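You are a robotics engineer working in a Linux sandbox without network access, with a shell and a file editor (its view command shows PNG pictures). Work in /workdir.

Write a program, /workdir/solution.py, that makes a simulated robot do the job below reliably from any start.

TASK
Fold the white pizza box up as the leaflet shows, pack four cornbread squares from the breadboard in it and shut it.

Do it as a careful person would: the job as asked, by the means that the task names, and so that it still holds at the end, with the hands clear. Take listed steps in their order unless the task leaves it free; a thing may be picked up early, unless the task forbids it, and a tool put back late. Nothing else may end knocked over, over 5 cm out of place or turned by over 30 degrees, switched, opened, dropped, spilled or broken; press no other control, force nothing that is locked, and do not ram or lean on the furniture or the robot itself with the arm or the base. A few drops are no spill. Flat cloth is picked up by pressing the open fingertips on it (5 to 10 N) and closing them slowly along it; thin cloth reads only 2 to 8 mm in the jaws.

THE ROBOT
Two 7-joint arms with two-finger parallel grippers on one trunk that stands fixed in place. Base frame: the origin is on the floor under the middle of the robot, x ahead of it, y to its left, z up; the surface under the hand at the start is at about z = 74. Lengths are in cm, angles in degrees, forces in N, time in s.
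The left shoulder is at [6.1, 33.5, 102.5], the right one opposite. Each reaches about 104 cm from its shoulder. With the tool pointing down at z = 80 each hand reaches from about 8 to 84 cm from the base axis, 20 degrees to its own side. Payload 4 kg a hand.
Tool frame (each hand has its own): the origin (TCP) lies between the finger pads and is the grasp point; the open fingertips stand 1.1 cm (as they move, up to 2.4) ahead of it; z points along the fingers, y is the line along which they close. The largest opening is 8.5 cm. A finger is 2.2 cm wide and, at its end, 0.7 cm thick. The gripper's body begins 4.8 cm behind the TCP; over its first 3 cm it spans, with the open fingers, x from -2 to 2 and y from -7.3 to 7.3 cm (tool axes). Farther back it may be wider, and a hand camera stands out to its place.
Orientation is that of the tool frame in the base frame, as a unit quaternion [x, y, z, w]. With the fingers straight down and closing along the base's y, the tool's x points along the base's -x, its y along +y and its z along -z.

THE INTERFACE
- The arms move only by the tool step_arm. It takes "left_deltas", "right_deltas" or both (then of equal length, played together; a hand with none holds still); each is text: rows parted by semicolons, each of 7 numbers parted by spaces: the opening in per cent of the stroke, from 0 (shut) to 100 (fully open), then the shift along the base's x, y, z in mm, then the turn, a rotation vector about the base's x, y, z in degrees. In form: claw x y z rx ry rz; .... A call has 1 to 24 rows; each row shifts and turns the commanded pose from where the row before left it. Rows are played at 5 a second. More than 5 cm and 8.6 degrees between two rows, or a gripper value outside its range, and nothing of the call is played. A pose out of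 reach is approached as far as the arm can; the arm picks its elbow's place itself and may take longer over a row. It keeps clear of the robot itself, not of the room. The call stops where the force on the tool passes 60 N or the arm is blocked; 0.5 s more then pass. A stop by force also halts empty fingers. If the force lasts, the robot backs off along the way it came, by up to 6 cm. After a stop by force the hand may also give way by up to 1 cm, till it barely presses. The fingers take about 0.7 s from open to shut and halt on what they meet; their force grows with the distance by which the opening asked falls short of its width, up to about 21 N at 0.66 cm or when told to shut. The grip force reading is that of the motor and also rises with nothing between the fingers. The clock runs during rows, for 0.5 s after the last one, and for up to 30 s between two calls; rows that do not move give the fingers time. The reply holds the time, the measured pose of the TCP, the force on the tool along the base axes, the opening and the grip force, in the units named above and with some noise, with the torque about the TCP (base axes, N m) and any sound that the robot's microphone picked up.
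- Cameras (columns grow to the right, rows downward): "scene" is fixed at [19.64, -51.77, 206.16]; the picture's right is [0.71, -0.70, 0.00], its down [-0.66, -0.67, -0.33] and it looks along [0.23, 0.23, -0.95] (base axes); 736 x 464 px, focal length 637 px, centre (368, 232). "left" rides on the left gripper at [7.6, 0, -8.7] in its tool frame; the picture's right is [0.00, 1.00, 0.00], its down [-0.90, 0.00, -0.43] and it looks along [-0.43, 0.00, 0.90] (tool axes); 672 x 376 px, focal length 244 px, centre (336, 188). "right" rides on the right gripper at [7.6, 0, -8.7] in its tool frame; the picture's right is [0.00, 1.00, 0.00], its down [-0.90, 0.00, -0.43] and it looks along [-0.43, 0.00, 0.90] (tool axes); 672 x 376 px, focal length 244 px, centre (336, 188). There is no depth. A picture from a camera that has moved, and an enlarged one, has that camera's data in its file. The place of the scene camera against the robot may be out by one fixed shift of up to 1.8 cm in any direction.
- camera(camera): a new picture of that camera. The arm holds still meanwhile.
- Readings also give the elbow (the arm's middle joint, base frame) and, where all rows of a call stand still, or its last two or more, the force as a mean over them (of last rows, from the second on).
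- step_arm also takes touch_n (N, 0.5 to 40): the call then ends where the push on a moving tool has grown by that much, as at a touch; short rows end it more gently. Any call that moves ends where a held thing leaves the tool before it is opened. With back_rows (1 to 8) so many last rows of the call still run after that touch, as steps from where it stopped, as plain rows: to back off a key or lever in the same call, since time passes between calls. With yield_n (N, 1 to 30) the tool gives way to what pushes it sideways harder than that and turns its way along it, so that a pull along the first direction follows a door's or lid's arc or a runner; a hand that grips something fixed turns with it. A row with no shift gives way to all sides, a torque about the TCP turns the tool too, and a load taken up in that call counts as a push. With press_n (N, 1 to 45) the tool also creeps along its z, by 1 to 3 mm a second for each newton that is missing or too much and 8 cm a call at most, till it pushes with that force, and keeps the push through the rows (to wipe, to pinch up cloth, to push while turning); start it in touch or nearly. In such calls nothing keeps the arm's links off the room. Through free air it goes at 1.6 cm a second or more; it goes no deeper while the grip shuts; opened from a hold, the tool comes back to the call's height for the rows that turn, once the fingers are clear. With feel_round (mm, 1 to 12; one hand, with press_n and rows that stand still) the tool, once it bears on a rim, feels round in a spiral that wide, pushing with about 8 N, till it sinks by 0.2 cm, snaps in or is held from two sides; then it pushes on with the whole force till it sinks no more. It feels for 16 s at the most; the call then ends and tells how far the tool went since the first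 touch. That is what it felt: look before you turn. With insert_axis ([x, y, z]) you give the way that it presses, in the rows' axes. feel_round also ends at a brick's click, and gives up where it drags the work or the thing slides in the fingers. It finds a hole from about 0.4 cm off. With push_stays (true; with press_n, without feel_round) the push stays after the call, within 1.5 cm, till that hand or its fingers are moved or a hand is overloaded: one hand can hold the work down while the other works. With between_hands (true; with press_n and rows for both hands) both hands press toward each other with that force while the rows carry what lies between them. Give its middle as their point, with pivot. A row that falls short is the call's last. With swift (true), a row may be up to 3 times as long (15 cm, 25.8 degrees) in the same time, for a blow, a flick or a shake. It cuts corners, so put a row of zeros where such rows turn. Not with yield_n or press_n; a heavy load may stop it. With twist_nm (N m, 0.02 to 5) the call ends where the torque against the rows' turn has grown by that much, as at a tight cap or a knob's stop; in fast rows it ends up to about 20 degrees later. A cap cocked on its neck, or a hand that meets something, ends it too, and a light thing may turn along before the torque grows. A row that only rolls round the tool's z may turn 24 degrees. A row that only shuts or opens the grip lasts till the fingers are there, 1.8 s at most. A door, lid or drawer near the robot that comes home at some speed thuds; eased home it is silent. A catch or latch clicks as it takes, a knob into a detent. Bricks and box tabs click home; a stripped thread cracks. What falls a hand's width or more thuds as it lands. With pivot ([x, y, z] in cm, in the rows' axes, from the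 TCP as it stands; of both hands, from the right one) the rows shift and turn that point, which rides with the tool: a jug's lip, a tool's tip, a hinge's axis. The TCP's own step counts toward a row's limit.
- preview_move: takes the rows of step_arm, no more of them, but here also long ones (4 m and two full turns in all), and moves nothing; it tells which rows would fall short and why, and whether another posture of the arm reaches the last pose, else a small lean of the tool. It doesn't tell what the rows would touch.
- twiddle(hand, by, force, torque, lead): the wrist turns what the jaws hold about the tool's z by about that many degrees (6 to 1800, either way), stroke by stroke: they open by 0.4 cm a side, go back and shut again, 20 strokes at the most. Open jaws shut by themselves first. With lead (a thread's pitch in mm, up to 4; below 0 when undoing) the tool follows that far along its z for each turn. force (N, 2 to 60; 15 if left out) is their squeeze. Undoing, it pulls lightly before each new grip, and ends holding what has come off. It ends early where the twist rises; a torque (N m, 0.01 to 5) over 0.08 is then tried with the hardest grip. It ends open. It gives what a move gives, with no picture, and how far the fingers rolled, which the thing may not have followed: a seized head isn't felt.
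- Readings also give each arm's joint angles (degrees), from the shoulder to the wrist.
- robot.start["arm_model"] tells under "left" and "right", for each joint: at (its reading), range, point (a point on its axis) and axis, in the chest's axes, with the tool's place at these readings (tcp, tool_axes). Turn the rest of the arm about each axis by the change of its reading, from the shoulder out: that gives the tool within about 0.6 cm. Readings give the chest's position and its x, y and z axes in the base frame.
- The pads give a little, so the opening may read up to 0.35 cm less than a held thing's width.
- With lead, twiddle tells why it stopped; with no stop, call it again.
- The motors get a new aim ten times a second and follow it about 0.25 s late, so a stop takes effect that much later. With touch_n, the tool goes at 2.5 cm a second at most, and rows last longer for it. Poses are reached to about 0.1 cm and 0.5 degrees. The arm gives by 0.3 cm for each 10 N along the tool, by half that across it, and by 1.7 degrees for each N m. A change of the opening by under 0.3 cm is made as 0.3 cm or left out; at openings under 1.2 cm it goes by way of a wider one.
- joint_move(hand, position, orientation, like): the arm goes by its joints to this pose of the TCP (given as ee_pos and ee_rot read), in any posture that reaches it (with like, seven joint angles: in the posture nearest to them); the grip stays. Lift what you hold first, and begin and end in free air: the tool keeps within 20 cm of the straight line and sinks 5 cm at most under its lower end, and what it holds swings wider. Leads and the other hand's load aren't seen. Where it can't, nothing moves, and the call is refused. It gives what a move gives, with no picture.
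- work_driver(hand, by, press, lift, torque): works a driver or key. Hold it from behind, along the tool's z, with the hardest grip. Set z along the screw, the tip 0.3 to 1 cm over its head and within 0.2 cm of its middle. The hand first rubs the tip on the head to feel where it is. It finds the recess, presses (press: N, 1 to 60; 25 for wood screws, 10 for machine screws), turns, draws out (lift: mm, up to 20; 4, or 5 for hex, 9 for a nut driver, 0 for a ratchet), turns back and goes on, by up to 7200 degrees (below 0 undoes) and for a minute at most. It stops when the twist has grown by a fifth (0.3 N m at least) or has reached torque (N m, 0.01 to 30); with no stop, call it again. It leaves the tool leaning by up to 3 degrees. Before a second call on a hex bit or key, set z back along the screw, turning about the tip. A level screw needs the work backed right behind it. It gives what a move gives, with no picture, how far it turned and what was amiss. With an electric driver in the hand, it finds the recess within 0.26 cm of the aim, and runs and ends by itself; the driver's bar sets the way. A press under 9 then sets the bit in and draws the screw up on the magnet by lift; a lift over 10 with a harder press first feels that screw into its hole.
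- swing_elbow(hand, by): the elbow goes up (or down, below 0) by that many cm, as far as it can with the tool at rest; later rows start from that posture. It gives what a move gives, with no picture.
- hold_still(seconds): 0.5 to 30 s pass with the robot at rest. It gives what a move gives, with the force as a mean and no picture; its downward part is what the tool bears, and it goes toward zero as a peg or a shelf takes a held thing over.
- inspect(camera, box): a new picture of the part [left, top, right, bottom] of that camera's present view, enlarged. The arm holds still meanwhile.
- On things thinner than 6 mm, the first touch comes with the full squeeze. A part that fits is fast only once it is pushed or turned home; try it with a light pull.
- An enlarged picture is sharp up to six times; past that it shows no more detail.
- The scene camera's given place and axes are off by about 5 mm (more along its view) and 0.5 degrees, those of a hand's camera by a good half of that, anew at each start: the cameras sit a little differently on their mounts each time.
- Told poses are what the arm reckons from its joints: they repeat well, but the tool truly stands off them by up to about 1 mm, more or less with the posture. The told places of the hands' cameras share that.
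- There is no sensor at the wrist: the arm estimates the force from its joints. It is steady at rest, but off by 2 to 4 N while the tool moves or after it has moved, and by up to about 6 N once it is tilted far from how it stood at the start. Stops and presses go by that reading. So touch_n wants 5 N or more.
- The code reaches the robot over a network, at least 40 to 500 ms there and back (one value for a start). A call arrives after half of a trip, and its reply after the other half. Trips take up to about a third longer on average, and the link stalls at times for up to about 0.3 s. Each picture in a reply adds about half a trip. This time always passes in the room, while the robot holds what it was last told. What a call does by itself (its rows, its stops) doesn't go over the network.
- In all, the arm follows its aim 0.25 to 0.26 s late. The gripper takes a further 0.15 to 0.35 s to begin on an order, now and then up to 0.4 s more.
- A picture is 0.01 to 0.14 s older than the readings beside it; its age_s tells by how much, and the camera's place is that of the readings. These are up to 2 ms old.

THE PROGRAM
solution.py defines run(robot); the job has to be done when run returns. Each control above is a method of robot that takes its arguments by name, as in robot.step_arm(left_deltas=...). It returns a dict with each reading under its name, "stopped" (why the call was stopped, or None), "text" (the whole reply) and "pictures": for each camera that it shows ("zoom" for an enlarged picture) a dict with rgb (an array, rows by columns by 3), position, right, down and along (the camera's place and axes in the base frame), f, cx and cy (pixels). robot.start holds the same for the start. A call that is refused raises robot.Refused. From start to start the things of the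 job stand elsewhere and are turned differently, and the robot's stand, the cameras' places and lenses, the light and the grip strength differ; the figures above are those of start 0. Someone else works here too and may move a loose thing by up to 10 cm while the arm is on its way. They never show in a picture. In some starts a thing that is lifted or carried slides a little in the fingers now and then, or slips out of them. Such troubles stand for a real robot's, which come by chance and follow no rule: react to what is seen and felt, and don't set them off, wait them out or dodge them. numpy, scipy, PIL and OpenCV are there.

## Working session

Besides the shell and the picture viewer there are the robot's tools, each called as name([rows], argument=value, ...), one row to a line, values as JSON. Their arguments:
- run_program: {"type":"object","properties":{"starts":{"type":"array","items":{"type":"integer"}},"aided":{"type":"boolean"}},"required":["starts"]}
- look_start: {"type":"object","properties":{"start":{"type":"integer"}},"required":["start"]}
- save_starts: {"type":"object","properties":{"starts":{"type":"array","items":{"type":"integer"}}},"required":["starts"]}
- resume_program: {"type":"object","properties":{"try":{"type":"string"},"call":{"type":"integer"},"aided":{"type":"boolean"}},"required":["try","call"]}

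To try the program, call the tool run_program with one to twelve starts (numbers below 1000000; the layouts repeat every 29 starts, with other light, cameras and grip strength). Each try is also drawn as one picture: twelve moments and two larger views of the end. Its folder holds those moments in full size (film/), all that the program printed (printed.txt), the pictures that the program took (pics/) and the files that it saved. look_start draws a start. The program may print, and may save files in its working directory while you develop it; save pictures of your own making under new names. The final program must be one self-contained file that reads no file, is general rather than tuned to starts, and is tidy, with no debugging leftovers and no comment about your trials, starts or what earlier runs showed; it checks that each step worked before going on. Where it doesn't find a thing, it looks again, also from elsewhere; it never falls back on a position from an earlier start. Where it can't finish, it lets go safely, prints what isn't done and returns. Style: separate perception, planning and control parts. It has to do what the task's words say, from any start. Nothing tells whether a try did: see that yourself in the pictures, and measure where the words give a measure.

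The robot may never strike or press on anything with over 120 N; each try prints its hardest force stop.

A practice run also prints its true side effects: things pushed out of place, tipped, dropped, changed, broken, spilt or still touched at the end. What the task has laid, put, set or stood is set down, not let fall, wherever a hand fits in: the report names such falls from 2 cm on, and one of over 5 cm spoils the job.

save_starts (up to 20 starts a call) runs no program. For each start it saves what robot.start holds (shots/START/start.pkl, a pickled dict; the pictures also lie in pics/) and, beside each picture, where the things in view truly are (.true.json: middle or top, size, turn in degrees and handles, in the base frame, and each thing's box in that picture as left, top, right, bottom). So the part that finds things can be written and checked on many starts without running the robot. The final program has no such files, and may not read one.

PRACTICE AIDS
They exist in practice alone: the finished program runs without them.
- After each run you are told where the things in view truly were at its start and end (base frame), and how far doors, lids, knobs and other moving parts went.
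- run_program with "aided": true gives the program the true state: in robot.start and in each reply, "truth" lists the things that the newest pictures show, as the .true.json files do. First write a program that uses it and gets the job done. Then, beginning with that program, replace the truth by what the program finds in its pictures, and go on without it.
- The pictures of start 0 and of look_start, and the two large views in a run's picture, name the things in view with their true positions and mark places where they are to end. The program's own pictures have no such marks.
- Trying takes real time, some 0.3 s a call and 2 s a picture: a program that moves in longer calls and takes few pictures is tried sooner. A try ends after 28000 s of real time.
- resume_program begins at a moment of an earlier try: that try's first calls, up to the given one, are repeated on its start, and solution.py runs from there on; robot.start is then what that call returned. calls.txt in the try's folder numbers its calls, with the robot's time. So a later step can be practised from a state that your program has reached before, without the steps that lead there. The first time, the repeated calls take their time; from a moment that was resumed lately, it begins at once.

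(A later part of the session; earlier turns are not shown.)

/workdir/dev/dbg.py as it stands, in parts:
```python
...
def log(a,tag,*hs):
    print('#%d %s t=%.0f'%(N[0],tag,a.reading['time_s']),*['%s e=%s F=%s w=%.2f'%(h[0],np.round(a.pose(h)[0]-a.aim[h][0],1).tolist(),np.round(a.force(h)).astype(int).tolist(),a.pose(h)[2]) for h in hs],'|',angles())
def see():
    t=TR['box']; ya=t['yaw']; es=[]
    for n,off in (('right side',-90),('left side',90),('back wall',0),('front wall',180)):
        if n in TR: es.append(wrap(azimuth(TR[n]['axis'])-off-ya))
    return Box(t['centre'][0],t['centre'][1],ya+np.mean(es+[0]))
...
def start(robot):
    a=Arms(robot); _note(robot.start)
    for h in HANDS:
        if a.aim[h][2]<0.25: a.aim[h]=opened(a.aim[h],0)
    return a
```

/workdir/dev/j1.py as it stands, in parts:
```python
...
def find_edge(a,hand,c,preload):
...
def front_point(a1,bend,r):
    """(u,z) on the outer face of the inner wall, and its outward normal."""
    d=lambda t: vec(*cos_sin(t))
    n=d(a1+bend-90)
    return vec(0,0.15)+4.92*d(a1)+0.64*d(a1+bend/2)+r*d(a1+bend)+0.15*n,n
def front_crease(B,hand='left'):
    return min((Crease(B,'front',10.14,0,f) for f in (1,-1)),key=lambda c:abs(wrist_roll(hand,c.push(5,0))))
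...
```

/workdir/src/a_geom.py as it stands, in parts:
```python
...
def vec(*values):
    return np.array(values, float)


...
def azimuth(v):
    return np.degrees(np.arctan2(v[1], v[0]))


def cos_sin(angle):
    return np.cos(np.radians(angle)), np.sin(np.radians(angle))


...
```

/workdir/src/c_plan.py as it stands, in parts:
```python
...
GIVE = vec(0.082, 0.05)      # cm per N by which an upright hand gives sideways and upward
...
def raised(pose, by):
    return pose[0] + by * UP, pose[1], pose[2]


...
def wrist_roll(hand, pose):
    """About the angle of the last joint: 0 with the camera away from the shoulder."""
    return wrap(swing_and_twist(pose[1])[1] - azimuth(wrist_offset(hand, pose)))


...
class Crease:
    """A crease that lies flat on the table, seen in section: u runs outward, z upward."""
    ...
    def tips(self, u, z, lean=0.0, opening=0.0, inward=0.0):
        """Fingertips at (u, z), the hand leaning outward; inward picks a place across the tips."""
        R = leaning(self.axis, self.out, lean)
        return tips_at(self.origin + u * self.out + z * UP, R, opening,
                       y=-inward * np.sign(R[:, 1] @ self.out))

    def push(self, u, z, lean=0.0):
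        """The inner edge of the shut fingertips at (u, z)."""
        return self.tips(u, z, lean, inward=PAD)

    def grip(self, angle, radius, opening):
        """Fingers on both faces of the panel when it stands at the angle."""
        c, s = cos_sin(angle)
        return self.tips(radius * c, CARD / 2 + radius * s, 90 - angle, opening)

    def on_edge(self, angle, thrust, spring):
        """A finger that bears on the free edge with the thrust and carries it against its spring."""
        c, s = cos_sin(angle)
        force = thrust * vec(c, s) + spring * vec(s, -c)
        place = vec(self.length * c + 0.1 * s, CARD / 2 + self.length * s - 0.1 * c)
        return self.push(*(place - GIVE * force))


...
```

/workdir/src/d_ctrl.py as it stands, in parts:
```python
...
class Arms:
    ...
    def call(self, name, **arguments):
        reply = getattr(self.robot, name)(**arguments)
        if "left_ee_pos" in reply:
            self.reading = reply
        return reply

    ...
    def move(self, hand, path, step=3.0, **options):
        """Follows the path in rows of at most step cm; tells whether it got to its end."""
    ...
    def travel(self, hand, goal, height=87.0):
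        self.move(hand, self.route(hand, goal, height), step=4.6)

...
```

resume_program(try="022_start1", call=132, aided=true)

```text
start 1: the program ran to its end; ended at 343 s after 12 calls; force stops 0; side effects: pizza is still touched; picture: runs/023_start1/film.png
truly, at the start (base frame, cm): white pizza box middle [60.8, -18.3, 74.1], turned 166.0 degrees; cornbread square middle [68.2, 7.6, 76.5], turned 90.0 degrees; white pizza box inside top [60.7, -18.4, 74.3], turned 166.0 degrees; cornbread square middle [59.3, 15.9, 76.5], turned 91.0 degrees; cornbread square middle [59.0, 7.9, 76.5], turned 87.0 degrees; cornbread square middle [68.5, 15.6, 76.5], turned 85.0 degrees; white pizza box right side middle [50.0, -15.6, 74.1], turned to 0.0 degrees (shut 90.0, open 0.0); white pizza box right back ear middle [47.2, -26.8, 74.1], turned to 0.0 degrees (shut 90.0, open 0.0); white pizza box back wall middle [57.9, -29.5, 74.1], turned to -0.0 degrees (shut 90.0, open 0.0); white pizza box right front ear middle [52.9, -4.2, 74.1], turned to -0.0 degrees (shut 90.0, open 0.0); white pizza box front wall middle [63.6, -7.0, 74.1], turned to -0.0 degrees (shut 90.0, open 0.0); white pizza box right lid wing middle [45.3, -38.2, 74.1], turned to 0.0 degrees (shut 90.0, open 0.0); napkin middle [60.7, 32.2, 75.8], its own corners [[64.8, 34.4, 74.1], [70.3, 28.4, 74.1], [62.2, 23.3, 74.1], [49.6, 41.0, 74.1]], 29% lying open; white pizza box wall top middle [64.3, -4.3, 74.1], turned to -0.0 degrees (shut 90.0, open 0.0); white pizza box left side middle [71.5, -21.0, 74.1], turned to 0.0 degrees (shut 90.0, open 0.0); white pizza box lid middle [55.2, -40.3, 74.1], turned to 0.0 degrees (shut 90.0, open 0.0)
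truly, at the end (base frame, cm): white pizza box middle [44.8, -19.8, 74.1], turned 180.0 degrees; cornbread square middle [68.2, 7.6, 76.5], turned 90.0 degrees; white pizza box inside top [44.8, -19.9, 74.3], turned 180.0 degrees; cornbread square middle [59.3, 15.9, 76.5], turned 91.0 degrees; cornbread square middle [59.0, 7.9, 76.5], turned 87.0 degrees; cornbread square middle [68.5, 15.6, 76.5], turned 85.0 degrees; white pizza box left back ear middle [51.1, -28.9, 77.0], turned to 83.3 degrees (shut 90.0, open 0.0); white pizza box back wall middle [44.7, -31.4, 74.2], turned to 0.0 degrees (shut 90.0, open 0.0); white pizza box left side middle [53.9, -19.8, 76.6], turned to 80.7 degrees (shut 90.0, open 0.0); white pizza box right side middle [35.4, -19.7, 76.5], turned to 70.9 degrees (shut 90.0, open 0.0); white pizza box inner wall middle [44.9, -2.6, 74.4], turned to -1.5 degrees (shut 90.0, open 0.0); white pizza box left front ear middle [51.1, -10.6, 77.0], turned to 83.5 degrees (shut 90.0, open 0.0); white pizza box right front ear middle [38.2, -10.5, 77.4], turned to 81.8 degrees (shut 90.0, open 0.0); white pizza box wall top middle [44.9, -5.3, 74.2], turned to 5.2 degrees (shut 90.0, open 0.0); white pizza box front wall middle [44.9, -8.1, 74.1], turned to -0.0 degrees (shut 90.0, open 0.0); white pizza box lid middle [44.7, -42.5, 74.2], turned to -0.0 degrees (shut 90.0, open 0.0)
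truly, parts that move: white pizza box right side turns from 90 (shut) to 0 (open) degrees: 0 at the start, 0 to 137 on the way, 70.9 at the end; white pizza box right back ear turns from 90 (shut) to 0 (open) degrees: 0 at the start, -2.2 to 141.5 on the way, 82.7 at the end; white pizza box back wall turns from 90 (shut) to 0 (open) degrees: -0 at the start, -0 to -0 on the way, 0 at the end; white pizza box right front ear turns from 90 (shut) to 0 (open) degrees: -0 at the start, -2.1 to 139.5 on the way, 81.8 at the end; white pizza box front wall turns from 90 (shut) to 0 (open) degrees: -0 at the start, -0 to 11.5 on the way, -0 at the end; white pizza box right lid wing turns from 90 (shut) to 0 (open) degrees: 0 at the start, 0 to 0.1 on the way, 0.1 at the end; white pizza box wall top turns from 90 (shut) to 0 (open) degrees: -0 at the start, -0 to 24.1 on the way, 5.2 at the end; white pizza box left side turns from 90 (shut) to 0 (open) degrees: 0 at the start, 0 to 137.2 on the way, 80.7 at the end
#3 edge t=318 l e=[0.1, 0.8, 0.2] F=[-1, 12, 8] w=0.00 | (44.9 -19.8 74.1 180.0 t0) iw=0.4 lfe=83.5 ls=80.7 rfe=81.8 rs=70.9
   shift 0.07 bent 0.82
#4 lifting 14 t=320 l e=[0.1, 0.7, -0.2] F=[0, 10, 0] w=0.00 | (44.9 -19.8 74.1 180.0 t0) fw=4.5 iw=8.8 lfe=83.5 ls=80.7 rfe=81.8 rs=70.9 wt=9.3
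#5 lifting 30 t=322 l e=[0.1, 0.3, -0.0] F=[-1, 9, 1] w=0.00 | (44.9 -19.8 74.1 180.0 t0) fw=11.3 iw=14.3 lfe=83.5 ls=80.7 rfe=81.8 rs=70.9 wt=24.1
#6 lifting 46 t=324 l e=[-0.0, -0.1, 0.0] F=[0, 0, -3] w=0.00 | (44.9 -19.8 74.1 180.0 t0) iw=-1.5 lfe=83.5 ls=80.7 rfe=81.8 rs=70.9 wt=5.2
#7 lifting 62 t=326 l e=[0.0, -0.1, 0.1] F=[-1, 0, 0] w=0.00 | (44.9 -19.8 74.1 180.0 t0) iw=-1.5 lfe=83.5 ls=80.7 rfe=81.8 rs=70.9 wt=5.2
#8 lifting 78 t=329 l e=[0.0, -0.1, 0.0] F=[-1, 0, -1] w=0.00 | (44.8 -19.8 74.1 180.0 t0) iw=-1.5 lfe=83.5 ls=80.7 rfe=81.8 rs=70.9 wt=5.2
#9 lifting 94 t=331 l e=[0.0, -0.0, 0.0] F=[-1, 0, -1] w=0.00 | (44.8 -19.8 74.1 180.0 t0) iw=-1.5 lfe=83.5 ls=80.7 rfe=81.8 rs=70.9 wt=5.2
#10 lifting 110 t=333 l e=[-0.0, -0.1, 0.0] F=[-1, 0, 0] w=0.00 | (44.8 -19.8 74.1 180.0 t0) iw=-1.5 lfe=83.5 ls=80.7 rfe=81.8 rs=70.9 wt=5.2
#11 held t=338 l e=[-0.0, -0.1, 0.0] F=[-1, 0, -1] w=0.00 | (44.8 -19.8 74.1 180.0 t0) iw=-1.5 lfe=83.5 ls=80.7 rfe=81.8 rs=70.9 wt=5.2
#12 released t=342 | (44.8 -19.8 74.1 180.0 t0) iw=-1.5 lfe=83.5 ls=80.7 rfe=81.8 rs=70.9 wt=5.2
```

```bash
cd /workdir
cat >> dev/j1.py <<'E'
def front_a(a,B,top=87,hand='left'):
    c=min((Crease(B,'top',5.22,0,f) for f in (1,-1)),key=lambda c:abs(wrist_roll(hand,c.push(5,0))))
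    P=find_edge(a,hand,c,0.8); L=c.length
    pts=[c.on_edge(t,np.interp(t,[6,24,60,90],[P,16,18,20]),min(3.5,t/9)) for t in np.arange(0,top+1,3)]
    for k in range(0,len(pts),10): a.move(hand,pts[k:k+10]); log(a,'lifting %d'%(3*k+27),hand)
    a.call('hold_still',seconds=4); log(a,'held',hand)
    a.move(hand,[c.on_edge(top-35*u,18*(1-u),3.5*(1-u)) for u in np.linspace(0,1,8)]+[c.push(L+1.5,L+2)],step=1); log(a,'released')
def front_b(a,c,top=58,hand='left'):
    a.travel(hand,c.tips(7.0,7,0,6.0)); a.move(hand,[c.tips(7.0,1.7,0,6.0)],step=1.5)
    a.move(hand,[c.tips(u,1.7,0,w) for u,w in zip(np.linspace(7,5.4,9),np.linspace(6.0,0,9))]+[c.tips(5.4,1.7,0,0)]*2); log(a,'pinched',hand)
    def G(a1,w=0):
        p,n=front_point(a1,90-a1,2.1); return c.tips(*(p-0.15*n),0,w)
    a.grip(hand,1.3); a.move(hand,[G(0,1.3)]); a.grip(hand,0); log(a,'regrip',hand)
    a.move(hand,[G(t) for t in np.linspace(0,top,12)]); a.call('hold_still',seconds=5); log(a,'raised',hand)
    a.move(hand,[G(t) for t in np.linspace(top,38,5)]); a.grip(hand,4.5); a.move(hand,[raised(a.aim[hand],4)],step=1.5); log(a,'free')
def straddle(c,O,lean,w,squeeze=0):
    p,R,_=c.tips(*O,lean,w,inward=-w/2); return p,R,max(0,w-squeeze)
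def front_c(a,c,hand='left'):
    a.travel(hand,straddle(c,(8,6),50,8.5),92); a.move(hand,[straddle(c,(7,2.0),50,8.5),straddle(c,(3.9,2.0),50,8.5)],step=1); log(a,'under',hand)
    pts=[]
    for t in np.linspace(30,90,11):
        cc,s=cos_sin(t); pts.append(straddle(c,vec(4.3*cc+0.15*s,0.15+4.3*s-0.15*cc)+GIVE*5*vec(-s,cc),np.interp(t,[30,50,90],[50,55,70]),8.5))
    a.move(hand,pts); log(a,'up',hand); O=vec(-0.2,4.45)
    a.move(hand,[straddle(c,O,70,w) for w in np.repeat(np.linspace(8.1,5.2,8),2)]); log(a,'closed',hand)
    pts=[]
    for bend in np.arange(30,181,5):
        I,n=front_point(90,bend,np.interp(bend,[130,180],[3.6,2.7])); O=vec(0.15,np.interp(bend,[40,90,120,145],[4.45,3.9,2.9,2.37]))
        d=I-O; pts.append(straddle(c,O-vec(0.25,np.interp(bend,[40,80,140,170],[0,0.25,0.2,0])),max(0,azimuth(vec(-d[0],d[1]))),np.linalg.norm(d),0.2))
    for k in range(0,len(pts),6): a.move(hand,[p for p in pts[k:k+6] for _ in (0,1)]); log(a,'roll %d'%(55+5*k),hand)
    a.grip(hand,0); a.call('hold_still',seconds=2); log(a,'squeezed',hand)
    a.grip(hand,3); a.move(hand,[raised(a.aim[hand],5)],step=1.5); log(a,'free')
E
cat > dev/e13.py <<'E'
def run(robot):
    a=start(robot); B=see(); MUTE.extend(['back ear'])
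    c=front_crease(B); front_a(a,B); front_b(a,c); front_c(a,c)
E
./mk src/a_geom.py src/c_plan.py src/d_ctrl.py dev/dbg.py dev/j1.py dev/e13.py
```

```text
(no output)
```

resume_program(try="022_start1", call=132, aided=true)

```text
start 1: the program crashed; ended at 398 s after 33 calls; force stops 0; side effects: pizza is still touched; pizza inner is still touched; picture: runs/024_start1/film.png
truly, at the start (base frame, cm): white pizza box middle [60.8, -18.3, 74.1], turned 166.0 degrees; cornbread square middle [68.2, 7.6, 76.5], turned 90.0 degrees; white pizza box inside top [60.7, -18.4, 74.3], turned 166.0 degrees; cornbread square middle [59.3, 15.9, 76.5], turned 91.0 degrees; cornbread square middle [59.0, 7.9, 76.5], turned 87.0 degrees; cornbread square middle [68.5, 15.6, 76.5], turned 85.0 degrees; white pizza box right side middle [50.0, -15.6, 74.1], turned to 0.0 degrees (shut 90.0, open 0.0); white pizza box right back ear middle [47.2, -26.8, 74.1], turned to 0.0 degrees (shut 90.0, open 0.0); white pizza box back wall middle [57.9, -29.5, 74.1], turned to -0.0 degrees (shut 90.0, open 0.0); white pizza box right front ear middle [52.9, -4.2, 74.1], turned to -0.0 degrees (shut 90.0, open 0.0); white pizza box front wall middle [63.6, -7.0, 74.1], turned to -0.0 degrees (shut 90.0, open 0.0); white pizza box right lid wing middle [45.3, -38.2, 74.1], turned to 0.0 degrees (shut 90.0, open 0.0); napkin middle [60.7, 32.2, 75.8], its own corners [[64.8, 34.4, 74.1], [70.3, 28.4, 74.1], [62.2, 23.3, 74.1], [49.6, 41.0, 74.1]], 29% lying open; white pizza box wall top middle [64.3, -4.3, 74.1], turned to -0.0 degrees (shut 90.0, open 0.0); white pizza box left side middle [71.5, -21.0, 74.1], turned to 0.0 degrees (shut 90.0, open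 0.0); white pizza box lid middle [55.2, -40.3, 74.1], turned to 0.0 degrees (shut 90.0, open 0.0)
truly, at the end (base frame, cm): white pizza box middle [44.8, -19.7, 74.1], turned 180.0 degrees; cornbread square middle [68.2, 7.6, 76.5], turned 90.0 degrees; white pizza box inside top [44.8, -19.9, 74.3], turned 180.0 degrees; cornbread square middle [59.3, 15.9, 76.5], turned 91.0 degrees; cornbread square middle [59.0, 7.9, 76.5], turned 87.0 degrees; cornbread square middle [68.5, 15.6, 76.5], turned 85.0 degrees; white pizza box inner wall middle [44.8, -13.0, 80.7], turned to 60.8 degrees (shut 90.0, open 0.0); white pizza box wall top middle [44.8, -10.7, 79.4], turned to 4.2 degrees (shut 90.0, open 0.0); white pizza box front wall middle [44.8, -10.6, 76.6], turned to 91.7 degrees (shut 90.0, open 0.0); white pizza box left front ear middle [51.2, -11.3, 77.2], turned to 96.8 degrees (shut 90.0, open 0.0); white pizza box right front ear middle [38.3, -11.2, 77.3], turned to 97.7 degrees (shut 90.0, open 0.0); white pizza box left back ear middle [51.2, -28.9, 77.1], turned to 83.3 degrees (shut 90.0, open 0.0); white pizza box back wall middle [44.7, -31.3, 74.1], turned to -0.0 degrees (shut 90.0, open 0.0); white pizza box left side middle [53.9, -19.8, 76.6], turned to 77.6 degrees (shut 90.0, open 0.0); white pizza box right side middle [35.4, -19.6, 76.5], turned to 73.6 degrees (shut 90.0, open 0.0); white pizza box lid middle [44.6, -42.4, 74.1], turned to 0.0 degrees (shut 90.0, open 0.0)
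truly, parts that move: white pizza box right side turns from 90 (shut) to 0 (open) degrees: 0 at the start, 0 to 77.1 on the way, 73.6 at the end; white pizza box right back ear turns from 90 (shut) to 0 (open) degrees: 0 at the start, 0 to 0 on the way, 0 at the end; white pizza box back wall turns from 90 (shut) to 0 (open) degrees: -0 at the start, -0 to 0.7 on the way, -0 at the end; white pizza box right front ear turns from 90 (shut) to 0 (open) degrees: -0 at the start, -0 to 118.4 on the way, 97.7 at the end; white pizza box front wall turns from 90 (shut) to 0 (open) degrees: -0 at the start, -0.1 to 96.3 on the way, 91.7 at the end; white pizza box right lid wing turns from 90 (shut) to 0 (open) degrees: 0 at the start, 0 to 0 on the way, 0 at the end; white pizza box wall top turns from 90 (shut) to 0 (open) degrees: -0 at the start, -0.7 to 12.7 on the way, 4.2 at the end; white pizza box left side turns from 90 (shut) to 0 (open) degrees: 0 at the start, 0 to 80.7 on the way, 77.6 at the end
 t0) fw=33.1 iw=44.2 lfe=83.5 ls=80.7 rfe=81.8 rs=70.9
#21 under t=362 l e=[-0.0, -0.1, -0.1] F=[-3, 1, 1] w=8.48 | (44.8 -19.6 74.1 180.0 t0) fw=33.1 iw=44.2 lfe=83.5 ls=80.7 rfe=81.8 rs=70.9
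#22 up t=364 l e=[0.0, 0.2, -0.0] F=[-4, 8, 1] w=8.50 | (44.8 -19.6 74.1 180.0 t0) fw=93.3 iw=44.2 lfe=108.8 ls=79.2 rfe=98.9 rs=69.9
#23 closed t=368 l e=[0.0, 0.1, 0.1] F=[-4, 2, 1] w=5.28 | (44.8 -19.6 74.1 180.0 t0) fw=94.8 iw=44.2 lfe=115.7 ls=76.6 rfe=103.4 rs=69.6
#24 roll 55 t=371 l e=[0.0, 0.0, 0.1] F=[-1, 5, 2] w=4.72 | (44.8 -19.6 74.1 180.0 t0) fw=95.3 iw=51.4 lfe=117.2 ls=75.9 rfe=104.6 rs=69.4 wt=1.6
#25 roll 85 t=375 l e=[0.1, 0.0, 0.6] F=[-3, 5, 12] w=4.64 | (44.8 -19.6 74.1 180.0 t0) fw=96.2 iw=65.9 lfe=117.5 ls=73.3 rfe=113.9 rs=73.2 wt=8.6
#26 roll 115 t=378 l e=[0.1, -0.2, 1.9] F=[-6, 10, 29] w=4.60 | (44.8 -19.6 74.1 180.0 t0) fw=96.3 iw=71.1 lfe=119.2 ls=74.5 rfe=116.9 rs=75.2 wt=9.2
#27 roll 145 t=381 l e=[0.1, -0.8, 2.6] F=[-7, 7, 38] w=4.68 | (44.8 -19.6 74.1 180.0 t0) fw=95.5 iw=77.7 lfe=120.5 ls=76.8 rfe=118.4 rs=77.1 wt=7.9
#28 roll 175 t=384 l e=[0.1, -0.1, 0.5] F=[1, 1, 8] w=3.76 | (44.8 -19.6 74.1 180.0 t0) fw=89.4 iw=82.9 lfe=91.1 ls=77.7 rfe=105.7 rs=76.0 wt=4.9
#29 roll 205 t=386 l e=[0.1, -0.1, 0.5] F=[1, 0, 8] w=3.72 | (44.8 -19.6 74.1 180.0 t0) fw=88.6 iw=83.6 lfe=90.0 ls=77.7 rfe=104.8 rs=76.1 wt=4.9
#31 squeezed t=394 l e=[0.1, -0.1, 0.5] F=[1, 0, 8] w=3.72 | (44.8 -19.6 74.1 180.0 t0) fw=88.4 iw=84.2 lfe=89.7 ls=77.7 rfe=104.6 rs=76.4 wt=4.8
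   #33 stopped in row 3 (left hand): the held thing left the tool; the commanded pose is now the measured one
Traceback (most recent call last):
  File "solution.py", line 510, in run
    c=front_crease(B); front_a(a,B); front_b(a,c); front_c(a,c)
                                                   ~~~~~~~^^^^^
  File "solution.py", line 507, in front_c
    a.grip(hand,3); a.move(hand,[raised(a.aim[hand],5)],step=1.5); log(a,'free')
                    ~~~~~~^^^^^^^^^^^^^^^^^^^^^^^^^^^^^^^^^^^^^^^
  File "solution.py", line 338, in move
    raise Trouble("the %s hand was stopped (%s)" % (hand, reply["stopped"] or "out of reach"))
<run_path>.Trouble: the left hand was stopped (stopped in row 3 (left hand): the held thing left the tool; the commanded pose is now the measured one)
```

```bash
cd /workdir && head -16 runs/024_start1/printed.txt | cut -c1-190; ls runs/024_start1/film; tail -34 runs/024_start1/calls.txt | tr '\n' ';'
```

```text
#3 edge t=318 l e=[0.1, 0.8, 0.2] F=[-2, 14, 9] w=0.00 | (44.9 -19.8 74.1 180.0 t0) iw=0.4 lfe=83.5 ls=80.7 rfe=81.8 rs=70.9
   shift 0.06 bent 0.86
#4 lifting 27 t=320 l e=[0.1, 1.1, -0.1] F=[-1, 17, 2] w=0.00 | (44.9 -19.8 74.1 180.0 t0) iw=13.0 lfe=83.5 ls=80.7 rfe=81.8 rs=70.9 wt=12.7
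#5 lifting 57 t=323 l e=[0.1, 0.4, 0.5] F=[-2, 10, 10] w=0.00 | (44.9 -19.9 74.1 180.0 t0) iw=58.1 lfe=83.5 ls=80.7 rfe=81.8 rs=70.9 wt=8.6
#6 lifting 87 t=326 l e=[0.1, 0.1, 0.1] F=[-1, 3, 0] w=0.00 | (44.9 -19.9 74.1 180.0 t0) fw=0.5 iw=86.7 lfe=83.5 ls=80.7 rfe=81.8 rs=70.9 wt=10.3
#7 held t=330 l e=[0.1, 0.1, 0.1] F=[-1, 3, 0] w=0.00 | (44.8 -19.9 74.1 180.0 t0) fw=0.5 iw=87.4 lfe=83.5 ls=80.7 rfe=81.8 rs=70.9 wt=10.3
#8 released t=333 | (44.8 -19.8 74.1 180.0 t0) fw=0.8 iw=48.7 lfe=83.5 ls=80.7 rfe=81.8 rs=70.9 wt=1.2
#11 pinched t=339 l e=[0.0, 0.2, -0.1] F=[-2, 6, 2] w=0.32 | (44.8 -19.8 74.1 180.0 t0) fw=0.8 iw=82.4 lfe=83.5 ls=80.7 rfe=81.8 rs=70.9 wt=7.1
#14 regrip t=343 l e=[-0.0, 0.1, -0.0] F=[-1, 2, -1] w=0.32 | (44.8 -19.8 74.1 180.0 t0) fw=7.9 iw=75.9 lfe=83.5 ls=80.7 rfe=81.8 rs=70.9 wt=6.6
#16 raised t=352 l e=[-0.0, -0.1, -0.1] F=[-1, -1, -10] w=0.28 | (44.8 -19.7 74.3 180.0 t1) bw=0.7 fw=62.1 iw=28.3 lfe=83.5 ls=80.7 rfe=81.8 rs=70.9 wt=-0.7
#19 free t=356 | (44.8 -19.6 74.1 180.0 t0) fw=33.1 iw=44.2 lfe=83.5 ls=80.7 rfe=81.8 rs=70.9
#21 under t=362 l e=[-0.0, -0.1, -0.1] F=[-3, 1, 1] w=8.48 | (44.8 -19.6 74.1 180.0 t0) fw=33.1 iw=44.2 lfe=83.5 ls=80.7 rfe=81.8 rs=70.9
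#22 up t=364 l e=[0.0, 0.2, -0.0] F=[-4, 8, 1] w=8.50 | (44.8 -19.6 74.1 180.0 t0) fw=93.3 iw=44.2 lfe=108.8 ls=79.2 rfe=98.9 rs=69.9
#23 closed t=368 l e=[0.0, 0.1, 0.1] F=[-4, 2, 1] w=5.28 | (44.8 -19.6 74.1 180.0 t0) fw=94.8 iw=44.2 lfe=115.7 ls=76.6 rfe=103.4 rs=69.6
#24 roll 55 t=371 l e=[0.0, 0.0, 0.1] F=[-1, 5, 2] w=4.72 | (44.8 -19.6 74.1 180.0 t0) fw=95.3 iw=51.4 lfe=117.2 ls=75.9 rfe=104.6 rs=69.4 wt=1.6
#25 roll 85 t=375 l e=[0.1, 0.0, 0.6] F=[-3, 5, 12] w=4.64 | (44.8 -19.6 74.1 180.0 t0) fw=96.2 iw=65.9 lfe=117.5 ls=73.3 rfe=113.9 rs=73.2 wt=8.6
00_309s.png
01_309s.png
02_326s.png
03_326s.png
04_343s.png
05_343s.png
06_362s.png
07_362s.png
08_381s.png
09_381s.png
10_398s.png
11_398s.png
132 312.0 s step_arm;133 313.6 s step_arm;134 314.4 s step_arm;135 317.7 s step_arm;136 320.3 s step_arm;137 322.9 s step_arm;138 325.5 s step_arm;139 330.1 s hold_still;140 333.3 s step_arm;141 334.8 s step_arm;142 336.2 s step_arm;143 339.0 s step_arm;144 340.9 s step_arm;145 341.7 s step_arm;146 342.9 s step_arm;147 345.9 s step_arm;148 351.5 s hold_still;149 353.1 s step_arm;150 355.3 s step_arm;151 356.5 s step_arm;152 359.3 s step_arm;153 361.7 s step_arm;154 364.4 s step_arm;155 368.2 s step_arm;156 371.2 s step_arm;157 375.1 s step_arm;158 378.1 s step_arm;159 381.1 s step_arm;160 384.5 s step_arm;161 385.5 s step_arm;162 391.1 s step_arm;163 393.7 s hold_still;164 396.0 s step_arm;165 397.5 s step_arm;
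```

```bash
cd /workdir && ls -la . src dev tools runs | head -120
```

```text
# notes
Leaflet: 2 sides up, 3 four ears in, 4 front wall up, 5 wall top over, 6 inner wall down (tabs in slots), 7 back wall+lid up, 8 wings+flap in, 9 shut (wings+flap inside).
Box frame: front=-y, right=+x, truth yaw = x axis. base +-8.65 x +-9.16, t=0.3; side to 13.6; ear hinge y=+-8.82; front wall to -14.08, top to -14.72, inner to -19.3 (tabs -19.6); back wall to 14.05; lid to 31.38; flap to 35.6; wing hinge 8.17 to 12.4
Gripper (Robotiq 2F85, tool frame, shut): pads z -1.5..2.3(2.4), x+-1.1, y+-0.7; finger backs to z=1.7,y+-1.25,x+-0.75; linkage (y+-2.9,z-2.2)->(y+-6.2,z-6.5), x+-1.7; body r 3.7 from z=-10; camera cube x 6.5..9.8,z -11.6..-8.4; block x -5.3..-3,z -12.2..-8.4; vision module x 4..9,y+-5,z-16..-13
step_arm gives no pictures. truth limited to ~16 things. dev: ./mk dev/lib0.py dev/eN.py -> solution.py ; tools/mont.py out cols scale files
.:
total 84
drwxr-xr-x 11 agent agent  4096 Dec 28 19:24 .
drwxr-xr-x 22 root  root   4096 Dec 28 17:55 ..
drwxr-xr-x  2 agent agent  4096 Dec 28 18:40 __pycache__
drwxr-xr-x  2 agent agent  4096 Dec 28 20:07 dev
-rwxr-xr-x  1 agent agent    48 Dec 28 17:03 mk
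drwxr-xr-x  2 agent agent  4096 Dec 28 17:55 pics
drwxr-xr-x 24 agent agent  4096 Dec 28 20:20 runs
drwxr-xr-x 31 agent agent  4096 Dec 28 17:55 shots
-rw-r--r--  1 agent agent 24729 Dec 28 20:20 solution.py
drwxr-xr-x  2 agent agent  4096 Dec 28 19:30 src
drwxr-xr-x  3 agent agent  4096 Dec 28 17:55 start0
drwxr-xr-x  2 agent agent  4096 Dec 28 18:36 tools
drwxr-xr-x  2 agent agent  4096 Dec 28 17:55 work

dev:
total 92
drwxr-xr-x  2 agent agent 4096 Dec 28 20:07 .
drwxr-xr-x 11 agent agent 4096 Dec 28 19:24 ..
-rw-r--r--  1 agent agent 2080 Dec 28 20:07 dbg.py
-rw-r--r--  1 agent agent 1095 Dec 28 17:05 e1.py
-rw-r--r--  1 agent agent  779 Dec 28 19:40 e10.py
-rw-r--r--  1 agent agent  643 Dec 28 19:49 e11.py
-rw-r--r--  1 agent agent  559 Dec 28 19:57 e12.py
-rw-r--r--  1 agent agent  135 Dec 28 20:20 e13.py
-rw-r--r--  1 agent agent 1261 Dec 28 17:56 e2.py
-rw-r--r--  1 agent agent  362 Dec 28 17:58 e3.py
-rw-r--r--  1 agent agent 1383 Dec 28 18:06 e4.py
-rw-r--r--  1 agent agent  710 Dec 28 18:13 e5.py
-rw-r--r--  1 agent agent 1070 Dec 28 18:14 e6.py
-rw-r--r--  1 agent agent  896 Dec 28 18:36 e7.py
-rw-r--r--  1 agent agent  393 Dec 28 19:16 e8.py
-rw-r--r--  1 agent agent  377 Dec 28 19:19 e9.py
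-rw-r--r--  1 agent agent 7859 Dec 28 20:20 j1.py
-rw-r--r--  1 agent agent 5276 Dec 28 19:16 lib0.py
-rw-r--r--  1 agent agent 8016 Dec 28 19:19 m1.py
-rw-r--r--  1 agent agent  770 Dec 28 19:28 t_plan.py

runs:
total 96
drwxr-xr-x 24 agent agent 4096 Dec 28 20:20 .
drwxr-xr-x 11 agent agent 4096 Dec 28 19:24 ..
drwxr-xr-x  2 agent agent 4096 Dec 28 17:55 003_start6
drwxr-xr-x  2 agent agent 4096 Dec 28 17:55 004_start3
drwxr-xr-x  2 agent agent 4096 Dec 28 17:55 005_start3
drwxr-xr-x  4 agent agent 4096 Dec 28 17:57 006_start3
drwxr-xr-x  4 agent agent 4096 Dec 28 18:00 007_start3
drwxr-xr-x  4 agent agent 4096 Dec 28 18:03 008_start3
drwxr-xr-x  4 agent agent 4096 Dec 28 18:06 009_start3
drwxr-xr-x  4 agent agent 4096 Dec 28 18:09 010_start3
drwxr-xr-x  4 agent agent 4096 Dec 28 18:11 011_start3
drwxr-xr-x  4 agent agent 4096 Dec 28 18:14 012_start3
drwxr-xr-x  4 agent agent 4096 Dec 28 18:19 013_start3
drwxr-xr-x  4 agent agent 4096 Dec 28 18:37 014_start1
drwxr-xr-x  4 agent agent 4096 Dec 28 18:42 015_start1
drwxr-xr-x  4 agent agent 4096 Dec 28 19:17 016_start1
drwxr-xr-x  4 agent agent 4096 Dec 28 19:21 017_start1
drwxr-xr-x  4 agent agent 4096 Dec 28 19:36 018_start1
drwxr-xr-x  4 agent agent 4096 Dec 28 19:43 019_start1
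drwxr-xr-x  4 agent agent 4096 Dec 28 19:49 020_start1
drwxr-xr-x  3 agent agent 4096 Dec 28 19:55 021_start1
drwxr-xr-x  4 agent agent 4096 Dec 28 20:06 022_start1
drwxr-xr-x  3 agent agent 4096 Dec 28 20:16 023_start1
drwxr-xr-x  3 agent agent 4096 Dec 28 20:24 024_start1

src:
total 28
drwxr-xr-x  2 agent agent 4096 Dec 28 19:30 .
drwxr-xr-x 11 agent agent 4096 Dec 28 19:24 ..
-rw-r--r--  1 agent agent 4113 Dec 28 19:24 a_geom.py
-rw-r--r--  1 agent agent 7431 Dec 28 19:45 c_plan.py
-rw-r--r--  1 agent agent 3111 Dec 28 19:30 d_ctrl.py

tools:
total 28
drwxr-xr-x  2 agent agent 4096 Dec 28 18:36 .
drwxr-xr-x 11 agent agent 4096 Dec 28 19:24 ..
-rw-r--r--  1 agent agent  936 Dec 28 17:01 geo.py
-rw-r--r--  1 agent agent 1015 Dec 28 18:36 kin.py
-rw-r--r--  1 agent agent  778 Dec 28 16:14 mont.py
-rw-r--r--  1 agent agent  722 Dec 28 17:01 rect.py
-rw-r--r--  1 agent agent  880 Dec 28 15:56 summ.py
```

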